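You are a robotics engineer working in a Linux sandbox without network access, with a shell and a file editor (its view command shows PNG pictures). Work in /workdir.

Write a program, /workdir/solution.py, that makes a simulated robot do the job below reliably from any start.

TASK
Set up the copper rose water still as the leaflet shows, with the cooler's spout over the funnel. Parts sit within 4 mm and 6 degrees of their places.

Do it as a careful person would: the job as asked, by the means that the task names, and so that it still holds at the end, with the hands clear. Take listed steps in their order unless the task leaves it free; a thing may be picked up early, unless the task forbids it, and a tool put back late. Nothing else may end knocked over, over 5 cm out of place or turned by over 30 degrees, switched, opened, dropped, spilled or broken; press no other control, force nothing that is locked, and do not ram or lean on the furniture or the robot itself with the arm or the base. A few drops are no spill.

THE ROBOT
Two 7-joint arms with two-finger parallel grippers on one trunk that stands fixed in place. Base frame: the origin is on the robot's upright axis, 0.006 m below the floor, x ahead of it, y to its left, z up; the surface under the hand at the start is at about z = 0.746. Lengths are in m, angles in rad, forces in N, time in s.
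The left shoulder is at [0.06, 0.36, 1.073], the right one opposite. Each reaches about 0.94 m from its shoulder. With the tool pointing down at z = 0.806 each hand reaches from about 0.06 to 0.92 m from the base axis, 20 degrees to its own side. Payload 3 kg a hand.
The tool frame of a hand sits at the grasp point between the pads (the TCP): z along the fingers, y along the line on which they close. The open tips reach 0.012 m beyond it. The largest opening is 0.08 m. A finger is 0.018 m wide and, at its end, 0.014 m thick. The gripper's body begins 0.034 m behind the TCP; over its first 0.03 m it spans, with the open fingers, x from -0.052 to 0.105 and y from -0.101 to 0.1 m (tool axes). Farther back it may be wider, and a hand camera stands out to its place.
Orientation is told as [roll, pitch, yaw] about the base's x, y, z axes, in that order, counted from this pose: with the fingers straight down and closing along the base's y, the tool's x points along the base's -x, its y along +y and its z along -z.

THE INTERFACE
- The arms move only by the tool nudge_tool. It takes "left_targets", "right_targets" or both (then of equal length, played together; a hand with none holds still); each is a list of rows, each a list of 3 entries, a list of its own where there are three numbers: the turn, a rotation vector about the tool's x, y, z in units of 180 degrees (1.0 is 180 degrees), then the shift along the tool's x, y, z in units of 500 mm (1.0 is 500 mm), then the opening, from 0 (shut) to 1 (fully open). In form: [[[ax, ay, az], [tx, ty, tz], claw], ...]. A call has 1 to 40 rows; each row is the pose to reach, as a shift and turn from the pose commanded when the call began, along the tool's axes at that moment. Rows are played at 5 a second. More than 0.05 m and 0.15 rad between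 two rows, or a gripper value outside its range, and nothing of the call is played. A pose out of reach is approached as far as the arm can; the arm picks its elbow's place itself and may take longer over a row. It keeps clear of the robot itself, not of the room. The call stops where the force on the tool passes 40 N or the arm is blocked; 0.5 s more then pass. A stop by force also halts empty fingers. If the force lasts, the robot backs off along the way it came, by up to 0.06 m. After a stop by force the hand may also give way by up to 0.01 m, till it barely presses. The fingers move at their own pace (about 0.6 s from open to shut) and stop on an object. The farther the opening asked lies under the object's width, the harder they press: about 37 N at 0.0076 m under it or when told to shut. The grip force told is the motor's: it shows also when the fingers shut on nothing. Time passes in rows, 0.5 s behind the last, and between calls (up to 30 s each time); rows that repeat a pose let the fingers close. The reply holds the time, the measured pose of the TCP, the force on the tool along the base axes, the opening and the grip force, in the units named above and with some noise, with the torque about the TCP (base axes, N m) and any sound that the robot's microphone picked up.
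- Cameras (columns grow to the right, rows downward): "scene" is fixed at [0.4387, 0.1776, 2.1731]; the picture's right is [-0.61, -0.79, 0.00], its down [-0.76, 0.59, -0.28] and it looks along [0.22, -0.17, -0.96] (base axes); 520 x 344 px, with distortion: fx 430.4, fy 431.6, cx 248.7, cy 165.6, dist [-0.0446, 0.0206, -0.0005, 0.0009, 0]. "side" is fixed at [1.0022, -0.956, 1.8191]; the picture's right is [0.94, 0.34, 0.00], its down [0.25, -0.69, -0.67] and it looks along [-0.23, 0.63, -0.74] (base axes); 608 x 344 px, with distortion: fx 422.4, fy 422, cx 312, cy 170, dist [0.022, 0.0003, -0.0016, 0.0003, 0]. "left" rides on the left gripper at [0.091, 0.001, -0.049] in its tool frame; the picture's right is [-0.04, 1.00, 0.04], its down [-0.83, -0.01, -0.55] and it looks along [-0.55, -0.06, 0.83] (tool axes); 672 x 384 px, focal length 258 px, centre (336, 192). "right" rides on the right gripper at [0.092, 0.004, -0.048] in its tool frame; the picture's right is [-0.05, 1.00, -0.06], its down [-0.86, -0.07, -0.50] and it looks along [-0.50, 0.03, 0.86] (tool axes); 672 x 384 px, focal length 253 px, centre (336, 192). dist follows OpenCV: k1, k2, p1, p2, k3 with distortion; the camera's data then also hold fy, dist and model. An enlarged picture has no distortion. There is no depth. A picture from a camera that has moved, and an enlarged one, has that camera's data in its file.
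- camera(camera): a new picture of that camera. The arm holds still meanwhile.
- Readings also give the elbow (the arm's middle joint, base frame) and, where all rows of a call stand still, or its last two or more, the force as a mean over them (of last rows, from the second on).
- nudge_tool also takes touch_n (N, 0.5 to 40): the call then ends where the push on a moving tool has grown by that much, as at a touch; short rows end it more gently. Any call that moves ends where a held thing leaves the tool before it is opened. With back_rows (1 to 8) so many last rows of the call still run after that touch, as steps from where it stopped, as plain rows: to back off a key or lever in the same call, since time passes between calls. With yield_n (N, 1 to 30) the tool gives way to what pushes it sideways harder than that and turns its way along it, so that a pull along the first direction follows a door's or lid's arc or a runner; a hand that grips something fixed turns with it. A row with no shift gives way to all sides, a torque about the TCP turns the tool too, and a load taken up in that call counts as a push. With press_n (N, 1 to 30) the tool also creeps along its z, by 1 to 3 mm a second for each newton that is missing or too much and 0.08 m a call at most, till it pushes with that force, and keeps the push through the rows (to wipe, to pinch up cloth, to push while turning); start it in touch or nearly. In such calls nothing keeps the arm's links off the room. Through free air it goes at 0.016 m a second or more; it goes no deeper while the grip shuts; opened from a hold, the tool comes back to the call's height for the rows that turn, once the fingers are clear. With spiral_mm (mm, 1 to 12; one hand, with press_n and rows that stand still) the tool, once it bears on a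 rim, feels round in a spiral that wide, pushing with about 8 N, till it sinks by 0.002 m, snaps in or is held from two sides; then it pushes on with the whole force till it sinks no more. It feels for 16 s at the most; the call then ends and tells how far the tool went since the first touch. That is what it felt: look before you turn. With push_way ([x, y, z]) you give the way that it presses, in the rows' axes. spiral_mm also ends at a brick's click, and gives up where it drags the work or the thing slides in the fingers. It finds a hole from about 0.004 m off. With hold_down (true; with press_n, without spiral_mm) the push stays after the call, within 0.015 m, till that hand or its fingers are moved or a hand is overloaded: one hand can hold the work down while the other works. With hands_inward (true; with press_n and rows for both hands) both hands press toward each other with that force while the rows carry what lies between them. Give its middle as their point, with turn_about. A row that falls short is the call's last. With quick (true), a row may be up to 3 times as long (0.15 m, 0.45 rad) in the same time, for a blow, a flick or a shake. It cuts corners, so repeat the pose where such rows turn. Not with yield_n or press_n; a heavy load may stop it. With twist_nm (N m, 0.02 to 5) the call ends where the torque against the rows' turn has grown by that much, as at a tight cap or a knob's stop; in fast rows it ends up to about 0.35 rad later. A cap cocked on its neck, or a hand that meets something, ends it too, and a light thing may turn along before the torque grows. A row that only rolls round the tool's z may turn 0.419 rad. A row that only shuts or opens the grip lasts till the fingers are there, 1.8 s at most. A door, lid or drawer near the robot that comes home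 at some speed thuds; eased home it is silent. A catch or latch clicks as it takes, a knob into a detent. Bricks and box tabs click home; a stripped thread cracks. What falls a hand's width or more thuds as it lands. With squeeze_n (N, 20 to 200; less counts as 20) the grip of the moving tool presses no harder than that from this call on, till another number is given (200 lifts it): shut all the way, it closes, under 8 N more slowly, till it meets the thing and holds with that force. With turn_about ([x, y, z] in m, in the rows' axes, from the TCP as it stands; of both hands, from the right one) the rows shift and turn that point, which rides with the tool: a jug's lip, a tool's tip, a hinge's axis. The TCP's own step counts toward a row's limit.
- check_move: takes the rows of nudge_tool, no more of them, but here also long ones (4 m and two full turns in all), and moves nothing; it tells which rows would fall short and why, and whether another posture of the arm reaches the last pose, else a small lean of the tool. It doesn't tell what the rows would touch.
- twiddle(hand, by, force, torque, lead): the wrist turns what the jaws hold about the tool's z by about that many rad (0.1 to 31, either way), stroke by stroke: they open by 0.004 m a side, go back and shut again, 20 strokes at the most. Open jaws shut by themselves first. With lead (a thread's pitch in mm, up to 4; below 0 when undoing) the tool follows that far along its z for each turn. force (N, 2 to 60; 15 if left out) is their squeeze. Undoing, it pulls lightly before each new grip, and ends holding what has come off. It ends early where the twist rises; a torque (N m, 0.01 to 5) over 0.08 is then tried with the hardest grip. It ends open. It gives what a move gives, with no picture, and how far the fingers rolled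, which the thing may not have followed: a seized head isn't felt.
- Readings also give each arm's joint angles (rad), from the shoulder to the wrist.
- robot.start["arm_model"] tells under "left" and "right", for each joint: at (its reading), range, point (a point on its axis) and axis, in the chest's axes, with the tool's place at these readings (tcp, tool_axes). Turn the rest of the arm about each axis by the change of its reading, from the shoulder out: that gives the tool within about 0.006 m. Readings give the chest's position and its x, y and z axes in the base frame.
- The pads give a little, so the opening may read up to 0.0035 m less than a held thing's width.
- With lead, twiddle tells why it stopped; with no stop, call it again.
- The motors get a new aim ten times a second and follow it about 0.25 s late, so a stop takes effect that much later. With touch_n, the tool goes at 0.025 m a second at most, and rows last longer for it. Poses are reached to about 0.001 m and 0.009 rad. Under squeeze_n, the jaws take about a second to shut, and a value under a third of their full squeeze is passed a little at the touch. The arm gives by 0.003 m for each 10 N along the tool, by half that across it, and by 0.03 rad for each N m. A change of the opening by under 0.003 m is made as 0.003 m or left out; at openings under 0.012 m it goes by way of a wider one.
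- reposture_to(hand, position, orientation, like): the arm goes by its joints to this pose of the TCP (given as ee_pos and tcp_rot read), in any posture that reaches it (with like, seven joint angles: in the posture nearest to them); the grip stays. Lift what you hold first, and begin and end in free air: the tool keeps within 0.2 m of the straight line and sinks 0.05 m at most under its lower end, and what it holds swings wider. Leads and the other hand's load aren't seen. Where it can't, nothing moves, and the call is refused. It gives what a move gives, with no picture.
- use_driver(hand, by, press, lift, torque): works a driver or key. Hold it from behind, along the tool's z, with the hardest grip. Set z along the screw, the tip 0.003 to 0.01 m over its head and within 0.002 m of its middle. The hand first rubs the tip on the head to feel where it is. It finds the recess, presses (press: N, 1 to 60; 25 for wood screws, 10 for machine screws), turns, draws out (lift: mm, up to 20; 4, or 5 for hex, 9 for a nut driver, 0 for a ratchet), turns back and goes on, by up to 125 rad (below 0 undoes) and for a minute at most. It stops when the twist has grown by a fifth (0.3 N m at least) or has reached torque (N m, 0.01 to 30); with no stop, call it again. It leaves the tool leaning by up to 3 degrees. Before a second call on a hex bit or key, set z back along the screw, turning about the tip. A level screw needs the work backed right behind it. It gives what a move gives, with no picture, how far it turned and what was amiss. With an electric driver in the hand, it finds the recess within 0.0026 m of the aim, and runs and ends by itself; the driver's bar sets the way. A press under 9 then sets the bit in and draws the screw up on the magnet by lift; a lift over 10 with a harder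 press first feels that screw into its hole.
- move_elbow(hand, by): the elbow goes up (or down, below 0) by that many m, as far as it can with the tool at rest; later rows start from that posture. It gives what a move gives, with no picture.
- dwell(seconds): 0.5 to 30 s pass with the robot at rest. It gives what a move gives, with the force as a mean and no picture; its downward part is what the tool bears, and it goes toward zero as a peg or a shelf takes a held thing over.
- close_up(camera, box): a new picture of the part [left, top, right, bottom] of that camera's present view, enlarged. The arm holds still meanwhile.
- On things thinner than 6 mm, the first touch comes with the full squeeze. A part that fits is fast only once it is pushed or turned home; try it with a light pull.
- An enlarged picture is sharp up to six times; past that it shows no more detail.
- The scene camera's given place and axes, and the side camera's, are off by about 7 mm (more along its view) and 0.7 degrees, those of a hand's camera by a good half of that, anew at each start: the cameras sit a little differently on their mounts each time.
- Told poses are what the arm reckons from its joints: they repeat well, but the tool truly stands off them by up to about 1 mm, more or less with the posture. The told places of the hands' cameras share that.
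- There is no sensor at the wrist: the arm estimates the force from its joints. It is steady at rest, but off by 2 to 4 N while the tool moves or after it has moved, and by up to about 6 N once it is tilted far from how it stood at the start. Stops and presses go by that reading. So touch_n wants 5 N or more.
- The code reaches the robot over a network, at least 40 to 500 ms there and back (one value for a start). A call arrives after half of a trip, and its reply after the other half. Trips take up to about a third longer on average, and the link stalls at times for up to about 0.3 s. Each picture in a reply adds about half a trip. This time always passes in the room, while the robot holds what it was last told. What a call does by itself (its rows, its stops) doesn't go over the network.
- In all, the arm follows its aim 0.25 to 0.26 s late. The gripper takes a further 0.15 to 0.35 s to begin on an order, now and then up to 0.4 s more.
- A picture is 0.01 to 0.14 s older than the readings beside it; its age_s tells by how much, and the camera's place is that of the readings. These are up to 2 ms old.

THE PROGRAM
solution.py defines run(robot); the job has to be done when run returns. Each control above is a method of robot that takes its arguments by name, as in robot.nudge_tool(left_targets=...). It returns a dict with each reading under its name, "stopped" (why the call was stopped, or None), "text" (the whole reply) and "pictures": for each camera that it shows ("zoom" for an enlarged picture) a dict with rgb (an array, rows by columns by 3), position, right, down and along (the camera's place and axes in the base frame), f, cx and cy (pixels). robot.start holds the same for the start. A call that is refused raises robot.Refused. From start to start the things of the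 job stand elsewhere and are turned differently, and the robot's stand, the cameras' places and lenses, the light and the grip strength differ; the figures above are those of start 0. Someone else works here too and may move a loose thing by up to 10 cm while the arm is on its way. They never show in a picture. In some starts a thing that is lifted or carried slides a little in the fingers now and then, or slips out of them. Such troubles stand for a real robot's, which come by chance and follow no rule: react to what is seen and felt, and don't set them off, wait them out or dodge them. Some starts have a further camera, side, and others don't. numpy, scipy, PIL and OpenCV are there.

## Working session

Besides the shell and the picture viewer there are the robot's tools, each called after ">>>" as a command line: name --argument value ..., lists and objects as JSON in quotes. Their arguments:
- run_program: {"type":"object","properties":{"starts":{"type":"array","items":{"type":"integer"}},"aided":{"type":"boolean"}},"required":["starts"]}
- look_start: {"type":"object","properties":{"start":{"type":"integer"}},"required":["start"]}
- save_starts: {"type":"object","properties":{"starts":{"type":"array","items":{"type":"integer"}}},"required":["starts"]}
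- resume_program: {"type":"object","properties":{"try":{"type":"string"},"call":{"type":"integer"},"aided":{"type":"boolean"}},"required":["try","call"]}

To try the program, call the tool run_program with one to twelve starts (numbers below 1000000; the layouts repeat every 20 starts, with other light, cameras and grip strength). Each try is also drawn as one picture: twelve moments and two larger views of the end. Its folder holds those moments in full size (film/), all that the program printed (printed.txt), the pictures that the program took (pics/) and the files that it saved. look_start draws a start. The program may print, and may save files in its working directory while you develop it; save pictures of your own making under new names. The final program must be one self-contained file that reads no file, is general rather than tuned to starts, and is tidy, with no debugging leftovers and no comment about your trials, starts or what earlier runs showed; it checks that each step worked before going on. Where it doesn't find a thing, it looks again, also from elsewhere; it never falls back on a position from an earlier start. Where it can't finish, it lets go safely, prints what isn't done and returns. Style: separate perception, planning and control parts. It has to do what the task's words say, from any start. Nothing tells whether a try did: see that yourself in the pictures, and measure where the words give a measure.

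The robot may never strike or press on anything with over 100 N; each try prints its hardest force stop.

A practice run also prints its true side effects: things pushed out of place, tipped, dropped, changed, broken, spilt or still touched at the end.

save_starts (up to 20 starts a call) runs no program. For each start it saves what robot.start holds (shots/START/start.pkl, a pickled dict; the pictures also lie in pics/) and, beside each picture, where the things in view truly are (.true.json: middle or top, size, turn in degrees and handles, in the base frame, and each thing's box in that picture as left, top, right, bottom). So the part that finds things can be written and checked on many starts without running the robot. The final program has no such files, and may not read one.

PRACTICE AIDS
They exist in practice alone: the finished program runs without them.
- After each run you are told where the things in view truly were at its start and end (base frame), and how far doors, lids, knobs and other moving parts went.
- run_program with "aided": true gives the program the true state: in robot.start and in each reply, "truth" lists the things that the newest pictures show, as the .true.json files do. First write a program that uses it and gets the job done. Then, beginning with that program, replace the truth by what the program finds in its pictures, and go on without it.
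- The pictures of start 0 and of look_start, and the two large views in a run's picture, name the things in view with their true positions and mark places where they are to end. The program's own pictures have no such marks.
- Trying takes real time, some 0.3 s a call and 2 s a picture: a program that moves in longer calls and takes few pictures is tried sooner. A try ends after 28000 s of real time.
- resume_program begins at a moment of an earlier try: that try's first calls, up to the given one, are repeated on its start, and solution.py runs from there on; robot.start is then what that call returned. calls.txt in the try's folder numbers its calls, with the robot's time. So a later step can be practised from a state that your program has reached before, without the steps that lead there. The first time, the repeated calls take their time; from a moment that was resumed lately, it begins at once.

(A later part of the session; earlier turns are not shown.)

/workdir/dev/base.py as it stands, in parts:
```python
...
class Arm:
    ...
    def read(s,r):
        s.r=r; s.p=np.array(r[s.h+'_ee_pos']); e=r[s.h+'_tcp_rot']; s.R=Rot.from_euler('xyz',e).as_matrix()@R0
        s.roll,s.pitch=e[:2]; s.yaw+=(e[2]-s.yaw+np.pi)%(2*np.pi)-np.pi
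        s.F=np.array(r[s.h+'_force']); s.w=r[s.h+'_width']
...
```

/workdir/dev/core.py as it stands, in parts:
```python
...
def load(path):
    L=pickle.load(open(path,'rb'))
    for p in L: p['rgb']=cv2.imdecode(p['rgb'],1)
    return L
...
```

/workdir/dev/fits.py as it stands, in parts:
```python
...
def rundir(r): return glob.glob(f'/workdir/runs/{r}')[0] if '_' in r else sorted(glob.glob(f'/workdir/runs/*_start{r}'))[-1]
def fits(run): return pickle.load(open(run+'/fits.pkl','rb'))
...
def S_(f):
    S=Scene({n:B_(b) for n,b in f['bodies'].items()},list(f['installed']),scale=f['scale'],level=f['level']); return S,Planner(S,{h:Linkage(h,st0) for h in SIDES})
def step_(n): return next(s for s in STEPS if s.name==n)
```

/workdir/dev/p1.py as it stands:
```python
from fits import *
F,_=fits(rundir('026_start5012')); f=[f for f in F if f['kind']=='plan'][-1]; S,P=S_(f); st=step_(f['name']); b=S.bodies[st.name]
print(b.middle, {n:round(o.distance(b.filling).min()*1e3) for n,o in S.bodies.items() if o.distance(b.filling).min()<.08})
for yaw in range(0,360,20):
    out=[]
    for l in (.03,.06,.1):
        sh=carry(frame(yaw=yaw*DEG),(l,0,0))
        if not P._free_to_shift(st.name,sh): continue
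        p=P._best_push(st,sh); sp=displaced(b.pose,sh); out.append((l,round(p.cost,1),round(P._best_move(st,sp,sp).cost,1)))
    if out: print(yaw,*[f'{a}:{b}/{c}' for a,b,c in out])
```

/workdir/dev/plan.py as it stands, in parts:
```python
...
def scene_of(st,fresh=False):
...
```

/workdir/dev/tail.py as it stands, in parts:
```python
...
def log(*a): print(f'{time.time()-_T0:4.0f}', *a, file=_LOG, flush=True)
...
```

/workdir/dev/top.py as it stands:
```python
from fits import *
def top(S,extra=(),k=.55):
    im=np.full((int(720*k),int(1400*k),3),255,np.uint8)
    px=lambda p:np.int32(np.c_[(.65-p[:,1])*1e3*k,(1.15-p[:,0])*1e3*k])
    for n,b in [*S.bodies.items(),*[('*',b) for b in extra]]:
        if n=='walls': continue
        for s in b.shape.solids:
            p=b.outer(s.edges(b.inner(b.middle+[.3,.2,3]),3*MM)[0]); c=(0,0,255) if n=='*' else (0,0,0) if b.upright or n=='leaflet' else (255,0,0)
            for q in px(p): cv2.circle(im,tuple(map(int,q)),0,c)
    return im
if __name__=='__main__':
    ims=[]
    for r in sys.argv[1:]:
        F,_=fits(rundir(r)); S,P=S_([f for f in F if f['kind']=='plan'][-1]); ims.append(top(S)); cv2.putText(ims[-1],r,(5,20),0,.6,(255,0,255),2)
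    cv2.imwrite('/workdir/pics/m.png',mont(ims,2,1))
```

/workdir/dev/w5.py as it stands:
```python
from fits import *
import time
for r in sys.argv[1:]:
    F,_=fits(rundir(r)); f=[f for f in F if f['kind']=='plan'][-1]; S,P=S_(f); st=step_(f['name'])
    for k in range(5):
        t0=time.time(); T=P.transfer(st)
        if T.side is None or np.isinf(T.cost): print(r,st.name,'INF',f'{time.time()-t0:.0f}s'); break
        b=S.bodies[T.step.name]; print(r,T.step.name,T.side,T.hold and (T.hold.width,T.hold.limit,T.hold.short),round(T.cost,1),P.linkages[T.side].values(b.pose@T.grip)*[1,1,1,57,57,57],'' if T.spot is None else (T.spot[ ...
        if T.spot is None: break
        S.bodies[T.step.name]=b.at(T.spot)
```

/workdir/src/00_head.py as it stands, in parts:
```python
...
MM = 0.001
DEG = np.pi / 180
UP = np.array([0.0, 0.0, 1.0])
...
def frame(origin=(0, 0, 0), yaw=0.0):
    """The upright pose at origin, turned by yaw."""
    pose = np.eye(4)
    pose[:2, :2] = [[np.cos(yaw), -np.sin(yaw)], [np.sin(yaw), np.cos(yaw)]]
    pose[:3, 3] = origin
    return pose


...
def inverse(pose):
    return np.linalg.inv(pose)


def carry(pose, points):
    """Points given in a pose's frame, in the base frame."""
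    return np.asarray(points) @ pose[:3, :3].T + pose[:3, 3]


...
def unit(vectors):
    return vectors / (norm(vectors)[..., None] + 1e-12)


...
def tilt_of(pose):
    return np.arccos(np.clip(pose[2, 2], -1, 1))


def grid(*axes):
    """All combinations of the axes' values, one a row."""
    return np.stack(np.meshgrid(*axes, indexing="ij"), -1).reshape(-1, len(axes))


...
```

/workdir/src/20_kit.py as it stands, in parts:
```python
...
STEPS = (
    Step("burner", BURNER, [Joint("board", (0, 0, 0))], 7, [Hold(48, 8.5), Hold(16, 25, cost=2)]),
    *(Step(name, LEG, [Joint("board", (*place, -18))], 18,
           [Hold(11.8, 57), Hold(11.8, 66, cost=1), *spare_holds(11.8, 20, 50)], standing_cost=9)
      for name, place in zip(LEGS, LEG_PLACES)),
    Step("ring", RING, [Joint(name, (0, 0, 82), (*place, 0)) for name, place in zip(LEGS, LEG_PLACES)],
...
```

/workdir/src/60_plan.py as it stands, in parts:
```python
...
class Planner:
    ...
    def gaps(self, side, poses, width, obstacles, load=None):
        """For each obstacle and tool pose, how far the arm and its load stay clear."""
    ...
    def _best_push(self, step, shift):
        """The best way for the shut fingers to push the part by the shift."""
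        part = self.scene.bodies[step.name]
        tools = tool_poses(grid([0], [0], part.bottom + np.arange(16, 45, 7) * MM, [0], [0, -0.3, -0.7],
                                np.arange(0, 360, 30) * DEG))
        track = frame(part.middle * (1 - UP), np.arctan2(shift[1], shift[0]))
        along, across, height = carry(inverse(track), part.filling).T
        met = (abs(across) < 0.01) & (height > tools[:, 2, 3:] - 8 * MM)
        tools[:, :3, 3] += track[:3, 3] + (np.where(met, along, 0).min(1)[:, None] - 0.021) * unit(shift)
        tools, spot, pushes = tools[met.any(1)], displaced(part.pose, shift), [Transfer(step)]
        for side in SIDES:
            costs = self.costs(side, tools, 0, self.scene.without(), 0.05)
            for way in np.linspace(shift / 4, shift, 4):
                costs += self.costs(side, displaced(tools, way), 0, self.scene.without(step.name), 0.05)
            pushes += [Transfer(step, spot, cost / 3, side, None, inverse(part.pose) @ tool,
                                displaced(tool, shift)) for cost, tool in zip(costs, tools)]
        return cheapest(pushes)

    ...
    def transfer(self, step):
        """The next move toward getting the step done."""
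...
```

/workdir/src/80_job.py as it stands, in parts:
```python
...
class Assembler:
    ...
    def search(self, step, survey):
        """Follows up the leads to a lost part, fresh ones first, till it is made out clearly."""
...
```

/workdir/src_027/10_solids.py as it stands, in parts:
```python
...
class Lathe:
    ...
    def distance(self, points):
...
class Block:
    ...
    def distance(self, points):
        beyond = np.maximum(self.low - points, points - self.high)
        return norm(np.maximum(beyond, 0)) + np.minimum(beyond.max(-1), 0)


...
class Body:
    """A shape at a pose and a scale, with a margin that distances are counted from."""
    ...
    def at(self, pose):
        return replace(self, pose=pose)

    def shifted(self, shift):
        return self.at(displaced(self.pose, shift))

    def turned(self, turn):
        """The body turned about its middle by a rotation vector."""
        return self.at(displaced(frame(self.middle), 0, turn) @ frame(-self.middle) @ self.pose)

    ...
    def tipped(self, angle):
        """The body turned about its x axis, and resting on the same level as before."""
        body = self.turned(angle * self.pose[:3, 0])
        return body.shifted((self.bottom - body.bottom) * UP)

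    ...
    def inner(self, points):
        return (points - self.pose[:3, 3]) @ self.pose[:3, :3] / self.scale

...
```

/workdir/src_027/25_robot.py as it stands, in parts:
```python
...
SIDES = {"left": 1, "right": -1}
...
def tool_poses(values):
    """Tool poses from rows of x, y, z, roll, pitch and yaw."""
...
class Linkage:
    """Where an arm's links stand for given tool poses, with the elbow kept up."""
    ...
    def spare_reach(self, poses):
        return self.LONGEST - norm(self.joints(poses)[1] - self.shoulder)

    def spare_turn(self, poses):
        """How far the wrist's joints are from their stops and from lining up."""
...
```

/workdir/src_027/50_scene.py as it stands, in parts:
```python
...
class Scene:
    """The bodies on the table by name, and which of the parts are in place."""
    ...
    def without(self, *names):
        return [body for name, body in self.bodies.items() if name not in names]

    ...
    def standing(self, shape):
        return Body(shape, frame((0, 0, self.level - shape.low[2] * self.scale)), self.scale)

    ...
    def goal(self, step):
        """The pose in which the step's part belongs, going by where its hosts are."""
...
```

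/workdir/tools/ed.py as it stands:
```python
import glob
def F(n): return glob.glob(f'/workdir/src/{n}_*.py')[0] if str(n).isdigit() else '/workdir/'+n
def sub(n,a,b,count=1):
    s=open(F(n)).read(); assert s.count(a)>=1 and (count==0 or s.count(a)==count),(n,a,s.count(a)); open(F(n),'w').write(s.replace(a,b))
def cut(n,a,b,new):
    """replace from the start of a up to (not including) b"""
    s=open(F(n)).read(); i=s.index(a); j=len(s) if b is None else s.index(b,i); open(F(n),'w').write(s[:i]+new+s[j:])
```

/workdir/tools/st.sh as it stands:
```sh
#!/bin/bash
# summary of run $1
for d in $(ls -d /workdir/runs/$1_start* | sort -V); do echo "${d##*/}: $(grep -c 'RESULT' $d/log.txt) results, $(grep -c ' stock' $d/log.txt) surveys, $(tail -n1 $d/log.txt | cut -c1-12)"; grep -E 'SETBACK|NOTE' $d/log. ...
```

>>> run_program --starts '[40,45,48,49,50,51,52,53]'

```text
start 40: the program ran to its end; ended at 1617 s after 659 calls; force stops 0; side effects: none; picture: runs/029_start40/film.png
truly, at the start (base frame, m): spirit burner middle [0.76, 0.174, 0.765], turned -102.0 degrees; tripod leg middle [0.642, -0.464, 0.795], turned 47.0 degrees; tripod leg middle [0.637, -0.421, 0.795], turned 1.0 degrees; tripod leg middle [0.632, -0.378, 0.795], turned 81.0 degrees; tripod ring middle [0.849, 0.186, 0.751], turned -103.0 degrees; copper boiler middle [0.648, 0.309, 0.781], turned -113.0 degrees; sieve plate middle [0.615, 0.015, 0.781], turned -78.0 degrees; copper column middle [0.735, -0.446, 0.776], turned -85.0 degrees; petal sieve middle [0.722, -0.515, 0.772], turned -88.0 degrees; copper dome middle [0.861, 0.352, 0.777], turned -122.0 degrees; wooden pillar middle [0.883, -0.361, 0.812], turned 39.0 degrees; blue phial middle [0.63, -0.048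, 0.776], turned -104.0 degrees; small funnel middle [0.881, -0.428, 0.774], turned -59.0 degrees; copper cooler middle [0.726, -0.342, 0.782], turned -85.0 degrees; cooling coil middle [0.745, 0.322, 0.787], turned -112.0 degrees; swan neck pipe middle [0.68, 0.136, 0.798], turned 83.0 degrees
truly, at the end (base frame, m): spirit burner middle [0.805, -0.002, 0.787], turned 52.0 degrees; tripod leg middle [0.854, 0.001, 0.795], turned -29.0 degrees; tripod leg middle [0.783, -0.047, 0.795], turned -60.0 degrees; tripod leg middle [0.776, 0.04, 0.795], turned 180.0 degrees; tripod ring middle [0.812, -0.001, 0.834], turned -86.0 degrees; copper boiler middle [0.805, -0.002, 0.861], turned 51.0 degrees; sieve plate middle [0.804, -0.002, 0.865], turned 176.0 degrees; copper column middle [0.804, -0.002, 0.914], turned 60.0 degrees; petal sieve middle [0.804, -0.002, 0.931], turned 116.0 degrees; copper dome middle [0.804, -0.003, 0.963], turned 163.0 degrees; wooden pillar middle [0.813, -0.122, 0.811], turned 85.0 degrees; blue phial middle [0.818, -0.182, 0.797], turned -100.0 degrees; small funnel middle [0.818, -0.183, 0.832], turned 86.0 degrees; copper cooler middle [0.815, -0.139, 0.894], turned -86.0 degrees; cooling coil middle [0.813, -0.123, 0.915], turned 12.0 degrees; swan neck pipe middle [0.809, -0.063, 0.99], turned -86.0 degrees
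Setback: the right hand was stopped on its way.
The still is set up.

start 45: the program ran to its end; ended at 2361 s after 932 calls; force stops 0; side effects: none; picture: runs/029_start45/film.png
truly, at the start (base frame, m): spirit burner middle [0.696, 0.177, 0.75], turned -80.0 degrees; tripod leg middle [0.623, 0.232, 0.779], turned 10.0 degrees; tripod leg middle [0.616, 0.19, 0.779], turned 150.0 degrees; tripod leg middle [0.608, 0.148, 0.779], turned -75.0 degrees; tripod ring middle [0.823, 0.184, 0.735], turned -103.0 degrees; copper boiler middle [0.847, 0.336, 0.765], turned -133.0 degrees; sieve plate middle [0.68, 0.081, 0.765], turned -69.0 degrees; copper column middle [0.611, 0.33, 0.76], turned -102.0 degrees; petal sieve middle [0.67, -0.054, 0.756], turned -83.0 degrees; copper dome middle [0.714, 0.288, 0.761], turned -103.0 degrees; wooden pillar middle [0.843, -0.31, 0.796], turned -38.0 degrees; blue phial middle [0.775, -0.502, 0.76], turned -52.0 degrees; small funnel middle [0.884, -0.362, 0.758], turned 123.0 degrees; copper cooler middle [0.723, -0.278, 0.766], turned -105.0 degrees; cooling coil middle [0.757, -0.39, 0.771], turned -120.0 degrees; swan neck pipe middle [0.62, -0.236, 0.782], turned -80.0 degrees
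truly, at the end (base frame, m): spirit burner middle [0.799, -0.001, 0.771], turned 69.0 degrees; tripod leg middle [0.774, 0.041, 0.779], turned 100.0 degrees; tripod leg middle [0.848, -0.002, 0.779], turned -122.0 degrees; tripod leg middle [0.773, -0.044, 0.779], turned -48.0 degrees; tripod ring middle [0.795, -0.008, 0.817], turned 149.0 degrees; copper boiler middle [0.799, -0.002, 0.844], turned -154.0 degrees; sieve plate middle [0.797, -0.003, 0.848], turned 99.0 degrees; copper column middle [0.799, -0.002, 0.897], turned 58.0 degrees; petal sieve middle [0.799, -0.003, 0.914], turned 112.0 degrees; copper dome middle [0.799, -0.002, 0.945], turned 56.0 degrees; wooden pillar middle [0.904, -0.167, 0.75], turned -173.0 degrees; blue phial middle [0.797, -0.179, 0.781], turned -32.0 degrees; small funnel middle [0.884, -0.362, 0.758], turned 123.0 degrees; copper cooler middle [0.618, -0.034, 0.766], turned 179.0 degrees; cooling coil middle [0.757, -0.39, 0.771], turned -120.0 degrees; swan neck pipe middle [0.62, -0.236, 0.782], turned -80.0 degrees
Setback: the petal sieve slipped out of the fingers.
Setback: the right hand was stopped on its way.
Setback: no hand can bring the pillar to its place.
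Setback: no hand can bring the pillar to its place.
Setback: no hand can bring the pillar to its place.
Setback: no hand can bring the pillar to its place.
Setback: no hand can bring the pillar to its place.
Setback: no hand can bring the pillar to its place.
Setback: no hand can bring the pillar to its place.
Setback: no hand can bring the pillar to its place.
Setback: no hand can bring the pillar to its place.
Setback: no hand can bring the pillar to its place.
Not done: pillar, funnel, cooler, coil, pipe, thermometer.

start 48: the program ran to its end; ended at 1297 s after 588 calls; force stops 0; side effects: none; picture: runs/029_start48/film.png
truly, at the start (base frame, m): spirit burner middle [0.732, 0.128, 0.763], turned -85.0 degrees; tripod leg middle [0.642, 0.175, 0.791], turned -16.0 degrees; tripod leg middle [0.642, 0.133, 0.791], turned -48.0 degrees; tripod leg middle [0.642, 0.092, 0.791], turned 96.0 degrees; tripod ring middle [0.846, 0.154, 0.749], turned -59.0 degrees; copper boiler middle [0.874, 0.308, 0.777], turned -100.0 degrees; sieve plate middle [0.591, -0.017, 0.777], turned -84.0 degrees; copper column middle [0.778, 0.325, 0.773], turned -85.0 degrees; petal sieve middle [0.742, -0.42, 0.769], turned -92.0 degrees; copper dome middle [0.604, -0.126, 0.774], turned -88.0 degrees; wooden pillar middle [0.588, -0.322, 0.808], turned 25.0 degrees; blue phial middle [0.692, -0.545, 0.773], turned -57.0 degrees; small funnel middle [0.602, -0.385, 0.771], turned 11.0 degrees; copper cooler middle [0.632, -0.224, 0.779], turned -86.0 degrees; cooling coil middle [0.654, 0.254, 0.783], turned -84.0 degrees; swan neck pipe middle [0.82, -0.429, 0.794], turned -92.0 degrees
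truly, at the end (base frame, m): spirit burner middle [0.757, -0.05, 0.783], turned 59.0 degrees; tripod leg middle [0.744, -0.096, 0.791], turned 8.0 degrees; tripod leg middle [0.803, -0.037, 0.791], turned -104.0 degrees; tripod leg middle [0.723, -0.015, 0.791], turned 109.0 degrees; tripod ring middle [0.765, -0.048, 0.828], turned -76.0 degrees; copper boiler middle [0.758, -0.049, 0.855], turned -95.0 degrees; sieve plate middle [0.757, -0.05, 0.859], turned -75.0 degrees; copper column middle [0.758, -0.049, 0.906], turned 70.0 degrees; petal sieve middle [0.759, -0.048, 0.923], turned -67.0 degrees; copper dome middle [0.758, -0.049, 0.953], turned -124.0 degrees; wooden pillar middle [0.786, -0.161, 0.806], turned 97.0 degrees; blue phial middle [0.8, -0.219, 0.793], turned -82.0 degrees; small funnel middle [0.801, -0.218, 0.826], turned 1.0 degrees; copper cooler middle [0.791, -0.178, 0.887], turned -76.0 degrees; cooling coil middle [0.787, -0.162, 0.906], turned -19.0 degrees; swan neck pipe middle [0.773, -0.106, 0.979], turned -76.0 degrees
The still is set up.

start 49: the program ran to its end; ended at 1402 s after 595 calls; force stops 0; side effects: none; picture: runs/029_start49/film.png
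truly, at the start (base frame, m): spirit burner middle [0.721, 0.112, 0.763], turned -60.0 degrees; tripod leg middle [0.813, -0.432, 0.793], turned -171.0 degrees; tripod leg middle [0.812, -0.475, 0.793], turned 113.0 degrees; tripod leg middle [0.81, -0.519, 0.793], turned 49.0 degrees; tripod ring middle [0.835, 0.099, 0.748], turned -94.0 degrees; copper boiler middle [0.904, 0.279, 0.778], turned -103.0 degrees; sieve plate middle [0.712, 0.316, 0.778], turned -99.0 degrees; copper column middle [0.752, 0.219, 0.774], turned -88.0 degrees; petal sieve middle [0.638, -0.146, 0.77], turned -67.0 degrees; copper dome middle [0.718, -0.553, 0.774], turned -98.0 degrees; wooden pillar middle [0.625, 0.187, 0.81], turned -10.0 degrees; blue phial middle [0.667, -0.462, 0.774], turned -115.0 degrees; small funnel middle [0.623, 0.119, 0.772], turned 102.0 degrees; copper cooler middle [0.68, -0.363, 0.78], turned -100.0 degrees; cooling coil middle [0.609, -0.034, 0.785], turned -115.0 degrees; swan neck pipe middle [0.586, -0.339, 0.796], turned -117.0 degrees
truly, at the end (base frame, m): spirit burner middle [0.802, -0.057, 0.784], turned 155.0 degrees; tripod leg middle [0.789, -0.009, 0.793], turned -96.0 degrees; tripod leg middle [0.767, -0.093, 0.793], turned 141.0 degrees; tripod leg middle [0.851, -0.07, 0.793], turned -15.0 degrees; tripod ring middle [0.801, -0.05, 0.832], turned 16.0 degrees; copper boiler middle [0.803, -0.057, 0.86], turned -138.0 degrees; sieve plate middle [0.804, -0.059, 0.864], turned 55.0 degrees; copper column middle [0.803, -0.057, 0.913], turned 27.0 degrees; petal sieve middle [0.804, -0.056, 0.93], turned 147.0 degrees; copper dome middle [0.804, -0.057, 0.962], turned 97.0 degrees; wooden pillar middle [0.772, -0.174, 0.808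], turned 18.0 degrees; blue phial middle [0.757, -0.233, 0.795], turned -159.0 degrees; small funnel middle [0.757, -0.233, 0.83], turned 99.0 degrees; copper cooler middle [0.767, -0.192, 0.893], turned -105.0 degrees; cooling coil middle [0.772, -0.174, 0.913], turned -159.0 degrees; swan neck pipe middle [0.788, -0.116, 0.989], turned -105.0 degrees
The still is set up.

start 50: the program ran to its end; ended at 4180 s after 1303 calls; force stops 0; side effects: sl head on the floor; picture: runs/029_start50/film.png
truly, at the start (base frame, m): spirit burner middle [0.691, 0.407, 0.76], turned -110.0 degrees; tripod leg middle [0.901, -0.324, 0.79], turned 102.0 degrees; tripod leg middle [0.894, -0.281, 0.79], turned 98.0 degrees; tripod leg middle [0.887, -0.237, 0.79], turned -141.0 degrees; tripod ring middle [0.771, 0.278, 0.745], turned -95.0 degrees; copper boiler middle [0.852, 0.42, 0.775], turned -51.0 degrees; sieve plate middle [0.601, 0.082, 0.775], turned -56.0 degrees; copper column middle [0.673, 0.184, 0.771], turned -51.0 degrees; petal sieve middle [0.614, 0.369, 0.767], turned -74.0 degrees; copper dome middle [0.616, -0.04, 0.772], turned -137.0 degrees; wooden pillar middle [0.637, -0.386, 0.808], turned 78.0 degrees; blue phial middle [0.746, -0.447, 0.771], turned -90.0 degrees; small funnel middle [0.652, -0.319, 0.769], turned -150.0 degrees; copper cooler middle [0.637, -0.134, 0.777], turned -93.0 degrees; cooling coil middle [0.797, -0.27, 0.782], turned -43.0 degrees; swan neck pipe middle [0.578, 0.234, 0.793], turned -99.0 degrees
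truly, at the end (base frame, m): spirit burner middle [0.756, 0.03, 0.781], turned -31.0 degrees; tripod leg middle [0.723, 0.07, 0.79], turned 112.0 degrees; tripod leg middle [0.737, -0.017, 0.79], turned -150.0 degrees; tripod leg middle [0.805, 0.039, 0.79], turned -92.0 degrees; tripod ring middle [0.764, 0.031, 0.829], turned -81.0 degrees; copper boiler middle [0.756, 0.03, 0.858], turned -52.0 degrees; sieve plate middle [0.756, 0.03, 0.862], turned -166.0 degrees; copper column middle [0.757, 0.03, 0.911], turned 19.0 degrees; petal sieve middle [0.757, 0.031, 0.929], turned 115.0 degrees; copper dome middle [0.202, 0.636, 0.025], turned -116.0 degrees; wooden pillar middle [0.637, -0.386, 0.808], turned 78.0 degrees; blue phial middle [0.746, -0.447, 0.771], turned -90.0 degrees; small funnel middle [0.652, -0.319, 0.769], turned -150.0 degrees; copper cooler middle [0.637, -0.134, 0.777], turned -93.0 degrees; cooling coil middle [0.797, -0.27, 0.782], turned -43.0 degrees; swan neck pipe middle [0.578, 0.234, 0.793], turned -99.0 degrees
Setback: the left hand was stopped on its way.
Setback: the left hand was stopped on its way.
Setback: the dome was not found.
Setback: the dome was not found.
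Setback: the dome was not found.
Setback: the dome was not found.
Setback: the dome was not found.
Setback: the dome was not found.
Setback: the dome was not found.
Setback: the dome was not found.
Setback: the dome was not found.
Setback: the dome was not found.
Setback: the dome was not found.
Not done: dome, phial, pillar, funnel, cooler, coil, pipe, thermometer.

start 51: the program ran to its end; ended at 1348 s after 619 calls; force stops 0; side effects: none; picture: runs/029_start51/film.png
truly, at the start (base frame, m): spirit burner middle [0.682, 0.372, 0.75], turned -99.0 degrees; tripod leg middle [0.615, 0.188, 0.779], turned 167.0 degrees; tripod leg middle [0.625, 0.147, 0.779], turned -34.0 degrees; tripod leg middle [0.636, 0.105, 0.779], turned 130.0 degrees; tripod ring middle [0.887, 0.114, 0.736], turned -74.0 degrees; copper boiler middle [0.663, 0.013, 0.765], turned -90.0 degrees; sieve plate middle [0.74, 0.102, 0.765], turned -95.0 degrees; copper column middle [0.924, 0.26, 0.761], turned -123.0 degrees; petal sieve middle [0.638, -0.235, 0.757], turned -94.0 degrees; copper dome middle [0.731, 0.193, 0.762], turned -97.0 degrees; wooden pillar middle [0.6, -0.495, 0.797], turned 156.0 degrees; blue phial middle [0.74, -0.55, 0.761], turned -97.0 degrees; small funnel middle [0.588, -0.43, 0.759], turned -13.0 degrees; copper cooler middle [0.711, -0.329, 0.767], turned -131.0 degrees; cooling coil middle [0.758, -0.442, 0.771], turned -129.0 degrees; swan neck pipe middle [0.846, -0.487, 0.782], turned 82.0 degrees
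truly, at the end (base frame, m): spirit burner middle [0.847, -0.053, 0.771], turned 102.0 degrees; tripod leg middle [0.846, -0.004, 0.779], turned -117.0 degrees; tripod leg middle [0.804, -0.079, 0.779], turned -17.0 degrees; tripod leg middle [0.89, -0.078, 0.779], turned 27.0 degrees; tripod ring middle [0.854, -0.057, 0.817], turned -119.0 degrees; copper boiler middle [0.847, -0.054, 0.845], turned 111.0 degrees; sieve plate middle [0.847, -0.055, 0.848], turned -76.0 degrees; copper column middle [0.847, -0.054, 0.897], turned -132.0 degrees; copper dome middle [0.847, -0.053, 0.945], turned 4.0 degrees; wooden pillar middle [0.789, -0.156, 0.795], turned -174.0 degrees; blue phial middle [0.76, -0.209, 0.781], turned -116.0 degrees; small funnel middle [0.761, -0.208, 0.815], turned 67.0 degrees; copper cooler middle [0.781, -0.171, 0.877], turned -119.0 degrees; cooling coil middle [0.79, -0.155, 0.897], turned -119.0 degrees; swan neck pipe middle [0.818, -0.104, 0.971], turned -119.0 degrees; thermometer middle [0.828, -0.087, 1.016], turned 77.0 degrees
The still is set up.

start 52: the program ran to its end; ended at 1279 s after 589 calls; force stops 0; side effects: none; picture: runs/029_start52/film.png
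truly, at the start (base frame, m): spirit burner middle [0.714, 0.211, 0.751], turned -101.0 degrees; tripod leg middle [0.637, 0.223, 0.781], turned -39.0 degrees; tripod leg middle [0.625, 0.181, 0.781], turned -20.0 degrees; tripod leg middle [0.613, 0.139, 0.781], turned 94.0 degrees; tripod ring middle [0.846, 0.22, 0.736], turned -68.0 degrees; copper boiler middle [0.886, 0.362, 0.766], turned -93.0 degrees; sieve plate middle [0.604, 0.344, 0.766], turned -80.0 degrees; copper column middle [0.583, -0.075, 0.761], turned -97.0 degrees; petal sieve middle [0.738, 0.39, 0.758], turned -114.0 degrees; copper dome middle [0.623, 0.021, 0.762], turned -94.0 degrees; wooden pillar middle [0.668, -0.36, 0.798], turned -46.0 degrees; blue phial middle [0.722, -0.418, 0.761], turned -62.0 degrees; small funnel middle [0.638, -0.298, 0.759], turned -33.0 degrees; copper cooler middle [0.724, -0.301, 0.768], turned -85.0 degrees; cooling coil middle [0.672, -0.48, 0.773], turned -85.0 degrees; swan neck pipe middle [0.827, -0.389, 0.784], turned 87.0 degrees
truly, at the end (base frame, m): spirit burner middle [0.804, 0.025, 0.772], turned 61.0 degrees; tripod leg middle [0.855, 0.026, 0.781], turned 66.0 degrees; tripod leg middle [0.781, -0.021, 0.781], turned 9.0 degrees; tripod leg middle [0.776, 0.066, 0.781], turned 2.0 degrees; tripod ring middle [0.812, 0.024, 0.82], turned -88.0 degrees; copper boiler middle [0.804, 0.024, 0.848], turned -88.0 degrees; sieve plate middle [0.804, 0.024, 0.852], turned 82.0 degrees; copper column middle [0.805, 0.024, 0.902], turned -145.0 degrees; petal sieve middle [0.805, 0.023, 0.919], turned 48.0 degrees; copper dome middle [0.805, 0.024, 0.952], turned 69.0 degrees; wooden pillar middle [0.81, -0.098, 0.797], turned 80.0 degrees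; blue phial middle [0.813, -0.16, 0.783], turned -140.0 degrees; small funnel middle [0.814, -0.16, 0.818], turned 53.0 degrees; copper cooler middle [0.811, -0.116, 0.882], turned -88.0 degrees; cooling coil middle [0.811, -0.098, 0.902], turned -123.0 degrees; swan neck pipe middle [0.807, -0.037, 0.979], turned -87.0 degrees
The still is set up.

start 53: the program ran to its end; ended at 1657 s after 659 calls; force stops 0; side effects: none; picture: runs/029_start53/film.png
truly, at the start (base frame, m): spirit burner middle [0.673, 0.081, 0.765], turned -96.0 degrees; tripod leg middle [0.766, -0.396, 0.795], turned -91.0 degrees; tripod leg middle [0.749, -0.355, 0.795], turned -109.0 degrees; tripod leg middle [0.732, -0.314, 0.795], turned 115.0 degrees; tripod ring middle [0.846, 0.156, 0.75], turned -91.0 degrees; copper boiler middle [0.854, 0.287, 0.78], turned -97.0 degrees; sieve plate middle [0.612, 0.004, 0.78], turned -91.0 degrees; copper column middle [0.733, -0.539, 0.775], turned -108.0 degrees; petal sieve middle [0.709, 0.22, 0.772], turned -74.0 degrees; copper dome middle [0.61, 0.266, 0.776], turned -94.0 degrees; wooden pillar middle [0.91, -0.404, 0.813], turned -10.0 degrees; blue phial middle [0.618, -0.078, 0.775], turned -110.0 degrees; small funnel middle [0.881, -0.467, 0.773], turned -9.0 degrees; copper cooler middle [0.618, 0.127, 0.782], turned 60.0 degrees; cooling coil middle [0.646, -0.419, 0.787], turned -78.0 degrees; swan neck pipe middle [0.589, -0.247, 0.798], turned -86.0 degrees
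truly, at the end (base frame, m): spirit burner middle [0.778, -0.009, 0.786], turned 75.0 degrees; tripod leg middle [0.768, 0.04, 0.795], turned 159.0 degrees; tripod leg middle [0.741, -0.044, 0.795], turned -89.0 degrees; tripod leg middle [0.827, -0.025, 0.795], turned -135.0 degrees; tripod ring middle [0.786, -0.012, 0.835], turned -108.0 degrees; copper boiler middle [0.778, -0.01, 0.863], turned -95.0 degrees; sieve plate middle [0.779, -0.012, 0.867], turned -49.0 degrees; copper column middle [0.779, -0.01, 0.917], turned -96.0 degrees; petal sieve middle [0.779, -0.011, 0.935], turned 86.0 degrees; copper dome middle [0.78, -0.01, 0.968], turned -168.0 degrees; wooden pillar middle [0.742, -0.127, 0.811], turned 127.0 degrees; blue phial middle [0.724, -0.186, 0.797], turned -118.0 degrees; small funnel middle [0.725, -0.185, 0.833], turned 48.0 degrees; copper cooler middle [0.737, -0.145, 0.897], turned -107.0 degrees; cooling coil middle [0.742, -0.127, 0.918], turned -53.0 degrees; swan neck pipe middle [0.761, -0.069, 0.995], turned -108.0 degrees
Setback: the left hand was stopped on its way.
The still is set up.
```

```bash
cd /workdir; ls -d runs/028* runs/029*; tools/st.sh 029 | awk '/^029/{n=0} n++<13' | cut -c1-110
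```

```text
runs/029_start40
runs/029_start45
runs/029_start48
runs/029_start49
runs/029_start50
runs/029_start51
runs/029_start52
runs/029_start53
029_start40: 17 results, 3 surveys, 1189 end
 254   load #14 q 0.84 rot [ 3.7  1.5 -0. ] foot [ -1.1   2.8 -20.3] tilt [ 1.5 -3.7] NOTE first leg slid
 266   load #15 q 0.89 rot [-1.6  3.  -0. ] foot [-3.3 -1.4  2.7] tilt [3.  1.6] NOTE first leg slid
 802 NOTE SLIPOUT cooler c456 [ 683.7 -202.7  845.7]
 802 SETBACK the right hand was stopped on its way
 803 SETBACK the cooler slipped out of the fingers
 910   NOTE fallen #115 COOLER q 0.77 [ 661.8 -238.6  782. ] tilt 0
029_start45: 12 results, 12 surveys, 1663 end
 554 NOTE SLIPOUT petal sieve c320 [669.  -54.  812.1]
 555 SETBACK the petal sieve slipped out of the fingers
 638   NOTE fallen #78 PETALS q 0.74 [666.1 -54.6 755.6] tilt 0
 801   load #112 q 0.84 rot [-0.3 -0.5  0. ] foot [  1.5  -0.7 -17.8] tilt [-0.5  0.3] NOTE pillar slid
 803 NOTE SLIPOUT pillar c478 [ 867.4 -210.7  905.2]
 803 SETBACK the right hand was stopped on its way
 881   NOTE fallen #116 PILLAR q 0.73 [ 904.2 -167.3  748.1] tilt 90
 933 SETBACK no hand can bring the pillar to its place
1018   NOTE fallen #126 PILLAR q 0.73 [ 904.1 -166.9  748.2] tilt 90
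1019 SETBACK no hand can bring the pillar to its place
1101   NOTE fallen #130 PILLAR q 0.76 [ 904.1 -166.9  748.3] tilt 90
1101 SETBACK no hand can bring the pillar to its place
029_start48: 17 results, 2 surveys,  991 end
 632   load #89 q 0.92 rot [ 0.1 -0.1  0. ] foot [ 0.  -0.1 -3. ] tilt [-0.1 -0.2] NOTE phial slid
029_start49: 17 results, 2 surveys, 1024 end
029_start50: 10 results, 13 surveys, 3425 end
 349   load #31 q 0.96 rot [-0.1  0.   0. ] foot [ -0.7  -0.6 -13.4] tilt [0.  0.1] NOTE third leg slid
 471 NOTE SLIPOUT sieve plate c257 [637.3  52.3 937.5]
 471 SETBACK the left hand was stopped on its way
 539   NOTE fallen #59 PLATE q 0.90 [668.4 125.4 755.1] tilt 106
 735 NOTE SLIPOUT dome c430 [627.7  -9.4 924.3]
 735 SETBACK the left hand was stopped on its way
 817   NOTE fallen #98 DOME q 0.00 [  0.    0.  770.8] tilt 0
 856   NOTE fallen #99 DOME q 0.00 [  0.    0.  770.8] tilt 0
 893   NOTE fallen #100 DOME q 0.00 [  0.    0.  770.8] tilt 0
 925   NOTE fallen #101 DOME q 0.45 [ 640.4 -121.3  793.1] tilt 155
 958   NOTE fallen #102 DOME q 0.00 [  0.    0.  770.8] tilt 0
 958 SETBACK the dome was not found
029_start51: 17 results, 2 surveys, 1004 end
029_start52: 17 results, 2 surveys,  992 end
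 855   load #129 q 0.91 rot [-1.   0.2 -0.1] foot [-0.9 -2.   1.5] tilt [0.2 1. ] NOTE pipe slid
029_start53: 17 results, 3 surveys, 1194 end
 635 NOTE SLIPOUT dome c337 [787.1 135.6 841.8]
 635 SETBACK the left hand was stopped on its way
 720   NOTE fallen #82 DOME q 0.00 [  0.   0. 776.] tilt 0
 752   NOTE fallen #83 DOME q 0.81 [779.2 134.6 776.2] tilt 0
1025   load #132 q 0.80 rot [ 0.1 -0.7  0. ] foot [-0.1 -0.5 -5.6] tilt [-0.8  0.1] NOTE coil slidls: cannot access 'runs/028*': No such file or directory
```

```bash
cd /workdir/dev && sed -i "s/rundir('026_start5012')/rundir(sys.argv[1])/" p1.py && python p1.py 029_start45; python top.py 029_start45; python - <<'EOF'
import cv2,glob,numpy as np
a=cv2.imread('/workdir/pics/m.png')[:,:770]
import os
print(sorted(os.listdir('/workdir/runs/029_start45/film'))[-4:])
b=cv2.imread(sorted(glob.glob('/workdir/runs/029_start45/film/*'))[-1]); b=cv2.resize(b,None,fx=a.shape[0]/b.shape[0],fy=a.shape[0]/b.shape[0]); cv2.imwrite('/workdir/pics/m.png',np.hstack([a,b[:a.shape[0]]]))
EOF
```

```text
[ 0.9  -0.17  0.75] {'table': 0, 'board': 18, 'leaflet': 12, 'small parts rack': 73, 'phial': 74, 'pillar': -16}
80 0.03:inf/inf
100 0.03:inf/inf 0.06:inf/inf
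260 0.03:inf/18.6 0.06:inf/15.9
280 0.03:inf/inf 0.06:inf/inf 0.1:inf/inf
['08_1323s.png', '09_1649s.png', '10_1943s.png', '11_2361s.png']
```

View /workdir/pics/m.png

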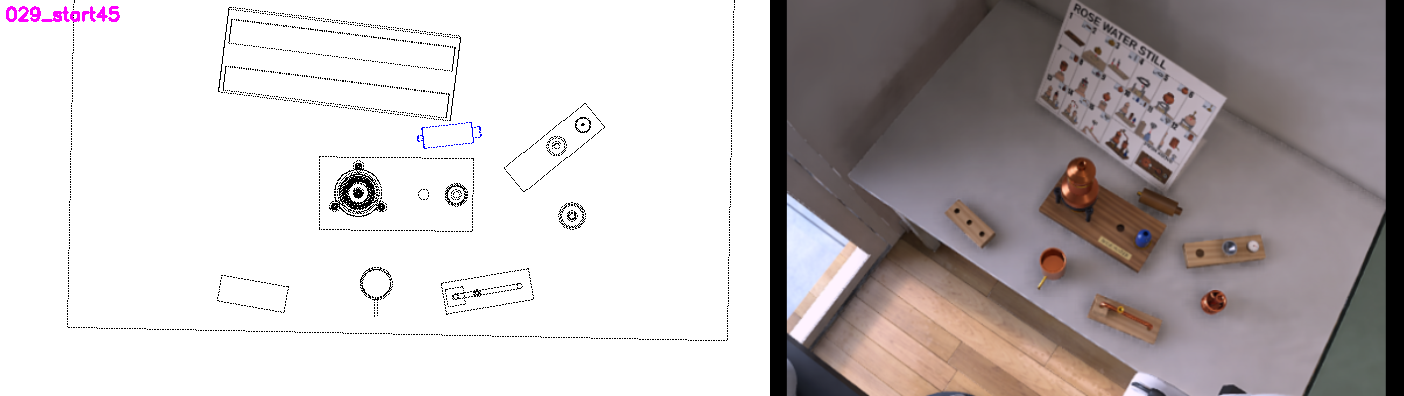

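```bash
cd /workdir && PYTHONPATH=tools python - <<'EOF'
from ed import *
sub('60','''        tools = tool_poses(grid([0], [0], part.bottom + np.arange(16, 45, 7) * MM, [0], [0, -0.3, -0.7],
                                np.arange(0, 360, 30) * DEG))
''','''        tools = tool_poses(grid([0], [0], part.bottom + np.arange(16, 45, 7) * MM, [0],
                                np.arange(-12, 49, 12) * DEG, np.arange(0, 360, 20) * DEG))
''')
EOF
cd dev; python p1.py 029_start45;  python w5.py 029_start45 027_start45; cd ..; grep -h -A12 'SLIPOUT' runs/0{17,18,19,20,21,22,23,24,26,27,29}_start*/log.txt | grep -c SLIPOUT
```

```text
[ 0.9  -0.17  0.75] {'table': 0, 'board': 18, 'leaflet': 12, 'small parts rack': 73, 'phial': 74, 'pillar': -16}
80 0.03:2.9/inf
100 0.03:4.6/inf 0.06:4.7/inf
260 0.03:inf/18.6 0.06:inf/15.9
280 0.03:inf/inf 0.06:inf/inf 0.1:inf/inf
029_start45 pillar INF 1s
027_start45 dome left None 45.5 [  0.71  -0.06   0.77   0.   -11.94  19.9 ] (array([-0.02,  0.1 ,  0.  ]), 122) 10s
027_start45 dome left (64.8, 15, 0) 26.4 [  0.69   0.08   0.76 -10.7   37.72  69.32] (array([-0.06, -0.01, -0.02]), 72) 5s
027_start45 dome right (20, 51, 0) 3.5 [  0.62  -0.     0.77   0.    47.75 -89.54]  0s
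25grep: runs/019_start*/log.txt: No such file or directory
```

```bash
cd /workdir && cat > dev/slips.py <<'EOF'
import glob,re
n=0
for d in sorted(glob.glob('/workdir/runs/0*_start*/log.txt')):
    r=d.split('/')[-2]
    if int(r[:3])<19: continue
    L=open(d).read().splitlines(); n+=sum('RESULT' in l for l in L); out=[]
    for i,l in enumerate(L):
        m=re.search(r'SLIPOUT (.*) c\d+ \[(.*)\]',l)
        if not m or any('FORCED' in x for x in L[i:i+5]): continue
        p=list(map(float,m[2].split())); res='?'
        for x in L[i:]:
            k=re.search(r'fallen #\d+ \w+ q (\S+) \[(.*)\] tilt (\d+)',x)
            if k and float(k[1])>.55:
                q=list(map(float,k[2].split())); res=f't{k[3]} d{((q[0]-p[0])**2+(q[1]-p[1])**2)**.5:.0f}'; break
            if ' == ' in x or 'not found' in x: break
        out.append(f'{m[1].split()[-1]} z{p[2]:.0f} {res}')
    if out: print(r.replace('_start',':'),'; '.join(out))
print(n/17)
EOF
python dev/slips.py
```

```text
021:14 boiler z850 t0 d51; cooler z838 t0 d9
022:30 leg z859 ?
023:1010 leg z864 t0 d1
023:2001 leg z867 t0 d1
023:3002 boiler z848 t0 d70
023:7006 burner z812 t0 d1
024:2011 cooler z924 t0 d39
024:5012 leg z845 t0 d25; dome z887 t0 d10
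025:5005 leg z845 ?
025:5009 boiler z838 ?
025:5012 column z866 ?
026:5005 pipe z793 t90 d50
026:5012 burner z798 t0 d38; sieve z839 t0 d12; phial z827 t90 d55
027:42 cooler z880 t0 d22
027:45 plate z859 t0 d6; column z838 t64 d15; dome z862 t90 d145
029:40 cooler z846 t0 d42
029:45 sieve z812 t0 d3; pillar z905 t90 d57
029:50 plate z938 t106 d79; dome z924 ?
029:53 dome z842 t0 d8
52.94117647058823
```

```bash
cd /workdir/dev && cat > p2.py <<'EOF'
from fits import *
F,_=fits(rundir(sys.argv[1])); f=[f for f in F if f['kind']=='plan'][-1]; S,P=S_(f); st=step_(f['name']); part=S.bodies[st.name]
shift=carry(frame(yaw=float(sys.argv[2])*DEG),(.03,0,0))
V=grid([0], [0], part.bottom + np.arange(16, 45, 7) * MM, [0],np.arange(-12, 49, 12) * DEG, np.arange(0, 360, 20) * DEG); tools=tool_poses(V)
track = frame(part.middle * (1 - UP), np.arctan2(shift[1], shift[0]))
along, across, height = carry(inverse(track), part.filling).T
met = (abs(across) < 0.01) & (height > tools[:, 2, 3:] - 8 * MM)
tools[:, :3, 3] += track[:3, 3] + (np.where(met, along, 0).min(1)[:, None] - 0.021) * unit(shift)
names=list(S.bodies)+['arm']
for side in SIDES:
    L=P.linkages[side]; g=P.gaps(side,tools,0,S.without()); sc=np.minimum(np.minimum(g.min(0),L.spare_reach(tools)),L.spare_turn(tools)/15)
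    for i in np.argsort(-sc)[:3]: print(side,(V[i,2]-part.bottom).round(3),V[i,4:]/DEG,round(L.spare_reach(tools)[i]*1e3),round(L.spare_turn(tools)[i],2),{names[j]:round(g[j,i]*1e3,1) for j in range(len(g)) if g[j,i]<.005})
EOF
python p2.py 029_start45 260 | sed 's/np.float64//g'
```

```text
left 0.044 [ 48. 160.] -79 -0.04 {'burner': (-9.7), 'first leg': (-8.7), 'second leg': (-24.3), 'third leg': (-26.9), 'ring': (-49.7), 'boiler': (-58.8), 'sieve plate': (-35.8), 'column': (-41.6), 'petal sieve': (-28.4), 'dome': (-32.4), 'phial': (-1.6), 'cooler': (-7.5), 'pillar': (3.5)}
left 0.044 [ 48. 140.] -79 -0.15 {'burner': (-9.9), 'first leg': (-11.2), 'second leg': (-29.9), 'third leg': (-24.6), 'ring': (-50.3), 'boiler': (-62.9), 'sieve plate': (-39.6), 'column': (-56.9), 'petal sieve': (-55.1), 'dome': (-53.5), 'cooler': (-1.3), 'pillar': (3.3)}
left 0.037 [ 48. 160.] -81 -0.04 {'burner': (-15.0), 'first leg': (-9.2), 'second leg': (-26.9), 'third leg': (-29.2), 'ring': (-54.2), 'boiler': (-59.0), 'sieve plate': (-37.3), 'column': (-38.8), 'petal sieve': (-28.5), 'dome': (-31.6), 'phial': (-4.0), 'cooler': (-12.5), 'pillar': (1.7)}
right 0.044 [ 36. 180.] -14 0.24 {'first leg': (-9.1), 'ring': (-12.4), 'boiler': (-9.2), 'pillar': (4.0)}
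right 0.037 [ 36. 180.] -16 0.23 {'first leg': (-11.5), 'ring': (-15.6), 'boiler': (-9.3), 'pillar': (0.8)}
right 0.044 [ 36. 200.] -12 0.19 {'pipe': (4.9), 'first leg': (2.0), 'ring': (-11.9), 'boiler': (-16.0)}
```

```bash
cd /workdir/dev && sed -n 1,32p plan.py | cut -c1-220; grep -n "def tipped" -A14 ../src/10_solids.py; grep -n "def fallen_copies" -A12 ../src/40_search.py
```

```text
from core import *
import time,os
B=pickle.load(open('dev/boards.pkl','rb'))
st0=pickle.load(open('shots/0/start.pkl','rb'))
def scene_of(st,fresh=False):
    f=f'dev/scene{st}.pkl'; names={id(v):k for k,v in globals().items() if isinstance(v,Shape)}
    if fresh or not os.path.exists(f):
        L=survey_log(st); V=[mkview(p,B[st,p['cam']][0]) for p in L if p['tag']=='full']
        t,q=find_table(V,.746); S=Scene(); S.furnish(V,t,Body(BOARD,B[st,'left'][1],B[st,'left'][2])); S.take_stock(Survey(V,S.bodies["table"]))
        err=[min([norm((b.origin-true_body(t,S.scale).origin)[:2]) for b in S.bodies.values() if b.shape is true_body(t,1).shape]+[9]) for t in truths(st)]
        print(st,'table',round(q,2),t.origin*1e3,'leaf',S.bodies['leaflet'].scale.round(2),'n',len(S.bodies),'err',round(max(err)*1e3,1),'gone',S.gone(V,.55),[n for v in V for n in S.gone([v],.35)])
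        pickle.dump((S.scale,S.level,{k:(names[id(b.shape)],b.pose,b.scale) for k,b in S.bodies.items()}),open(f,'wb'))
    S=Scene(); S.scale,S.level,b=pickle.load(open(f,'rb')); S.bodies={k:Body(globals()[n],p,s) for k,(n,p,s) in b.items()}; S.installed=[]; S.doubted=set()
    return S
def simulate(S):
    P=Planner(S,{h:Linkage(h,st0) for h in SIDES}); o=[]
    def do(T):
        b=S.bodies[T.step.name]
        if T.side is None: o.append(T.step.name+' INF'); S.bodies[T.step.name]=b.at(S.goal(T.step)); return
        v=P.linkages[T.side].values(b.pose@T.grip); k=T.step.holds.index(T.hold)
        if abs(v[4])>31*DEG or k or T.spot is not None or T.cost>6.5: o.append(f'{T.step.name[:4]} {T.side[0]}{v[4]/DEG:.0f}{"*"*k}:{T.cost:.0f}'+('>' if T.spot is not None else '')+(f'>{norm(b.at(T.spot).middle-b.middle
        S.bodies.update(S.moved(T.sliding or [T.step.name],(S.goal(T.step) if T.spot is None else T.spot)@inverse(b.pose)))
    S.homes={n:b.pose for n,b in S.bodies.items()}
    for step in STEPS:
        for k in range(4):
            T=P.transfer(step); do(T)
            if T.spot is None: break
        S.installed.append(step.name)
    return o
if __name__=='__main__':
  for a in sys.argv[1:]:
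    st,*j=map(int,a.split(':')); S=scene_of(st); t0=time.time()
202:    def tipped(self, angle):
203-        """The body turned about its x axis, and resting on the same level as before."""
204-        body = self.turned(angle * self.pose[:3, 0])
205-        return body.shifted((self.bottom - body.bottom) * UP)
206-
207-    def outer(self, points):
208-        return carry(self.pose, np.asarray(points) * self.scale)
209-
210-    def inner(self, points):
211-        return (points - self.pose[:3, 3]) @ self.pose[:3, :3] / self.scale
212-
213-    def distance(self, points):
214-        return self.shape.distance(self.inner(points)) * self.scale - self.margin
215-
216-    @property
54:def fallen_copies(body, leans=(0,)):
55-    """A standing body in every way that it may come to rest, lying flat or propped up by the leans."""
56-    tilts = [tilt + lean for tilt in body.shape.lies for lean in leans]
57-    return [copy for tilt in (0, *tilts) for copy in turned_copies(body.tipped(tilt))]
58-
59-
60-def levelled(body):
61-    """A round body, spun about its axis till its x axis is level; any other as it is."""
62-    return body if body.shape.period else body.spun(np.arctan2(-body.pose[2, 0], body.pose[2, 1]))
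63-
64-
65-def lug_evidence(views, body, others):
66-    """How many more edges show at the body's lugs than chance would put there."""
```

```bash
cd /workdir && cat > dev/roll.py <<'EOF'
from plan import *
SH={id(v):k for k,v in list(globals().items()) if isinstance(v,Shape)}
LK={h:Linkage(h,st0) for h in SIDES}
def make(seed,sts):
  rng=np.random.default_rng(seed); out=[]
  for st in sts:
    S=scene_of(st); S.homes={n:b.pose for n,b in S.bodies.items()}; P=Planner(S,LK)
    for step in STEPS:
        g=S.goal(step); w={'leg':.35,'phial':.8,'pillar':1,'funnel':1,'pipe':1,'thermometer':1,'coil':.5,'dome':.6,'plate':.6,'sieve':.3,'column':.3,'cooler':.2,'boiler':.2}.get(step.name.split()[-1],0)
        for k in range(200 if rng.random()<w else 0):
            u=max(0,rng.uniform(-.3,.7)); p=S.bodies[step.name].middle*(1-u)+g[:3,3]*u+rng.normal(0,.035,3); tilt=step.shape.lies[0] if rng.random()<.6 else rng.choice(step.shape.lies)
            b=S.standing(step.shape).tipped(tilt).turned(rng.uniform(0,6.28)*UP); b=b.shifted((p-b.middle)*(1-UP))
            room=lambda b:min(o.distance(b.filling).min() for o in S.without('table',step.name))
            if room(b)<.002:
                b=b.shifted(.0225*S.scale*UP)
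                if room(b)<.001 or S.bodies['board'].distance(b.middle*(1-UP)+(S.level+.01)*UP)>-.008: continue
            elif step.name!='pipe':
                d=b.pose[:3,0]*rng.choice([-1,1])*.002
                for j in range(int(rng.exponential(.04)/.002)):
                    if room(b.shifted(d))<.0015: break
                    b=b.shifted(d)
            if S.bodies['table'].inner(b.middle)[0]>.005:
                out.append(dict(st=st,name=step.name,bodies={n:(SH[id(x.shape)],x.pose,x.scale) for n,x in {**S.bodies,step.name:b}.items()},installed=list(S.installed),scale=S.scale,level=S.level,homes=S.homes)); break
        S.bodies[step.name]=S.bodies[step.name].at(g); S.installed.append(step.name)
  return out
def S_(f):
    S=Scene({n:Body(globals()[b[0]],b[1],b[2]) for n,b in f['bodies'].items()},list(f['installed']),homes=f['homes'],scale=f['scale'],level=f['level']); return S,Planner(S,LK)
def step_(n): return next(s for s in STEPS if s.name==n)
def chain(f):
    S,P=S_(f); o=''
    for k in range(7):
        T=P.transfer(step_(f['name']))
        if np.isinf(T.cost): return o+'X'
        o+='c' if T.step.name!=f['name'] else 'p' if T.hold is None else 'f' if T.sliding else '.' if T.spot is None else 'l' if tilt_of(T.spot)>.3 else 's'
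        if T.spot is None: return o
        S.bodies[T.step.name]=S.bodies[T.step.name].at(T.spot)
    return o+'X'
if __name__=='__main__':
    k=int(sys.argv[1]); fn=f'dev/roll{k}.pkl'
    A=pickle.load(open(fn,'rb')) if os.path.exists(fn) else make(k,range(k,20,2))
    for f in A:
        if re.search(sys.argv[2],f.get('res','X')): f['res']=chain(f)
    pickle.dump(A,open(fn,'wb')); R=defaultdict(list)
    for i,f in enumerate(A): R[f['name'].split()[-1]].append(f['res']+(str(i) if 'X' in f['res'] else ''))
    for n,r in R.items(): print(n,*r)
EOF
export OMP_NUM_THREADS=1; (timeout 3000 python dev/roll.py 0 X > /tmp/r0.txt 2>&1 & timeout 3000 python dev/roll.py 1 X > /tmp/r1.txt 2>&1; wait); cat /tmp/r0.txt /tmp/r1.txt
```

```text
Still running in the background as job /tmp/bash_jobs.1000/6dc98f401277 (pid 8286).
```

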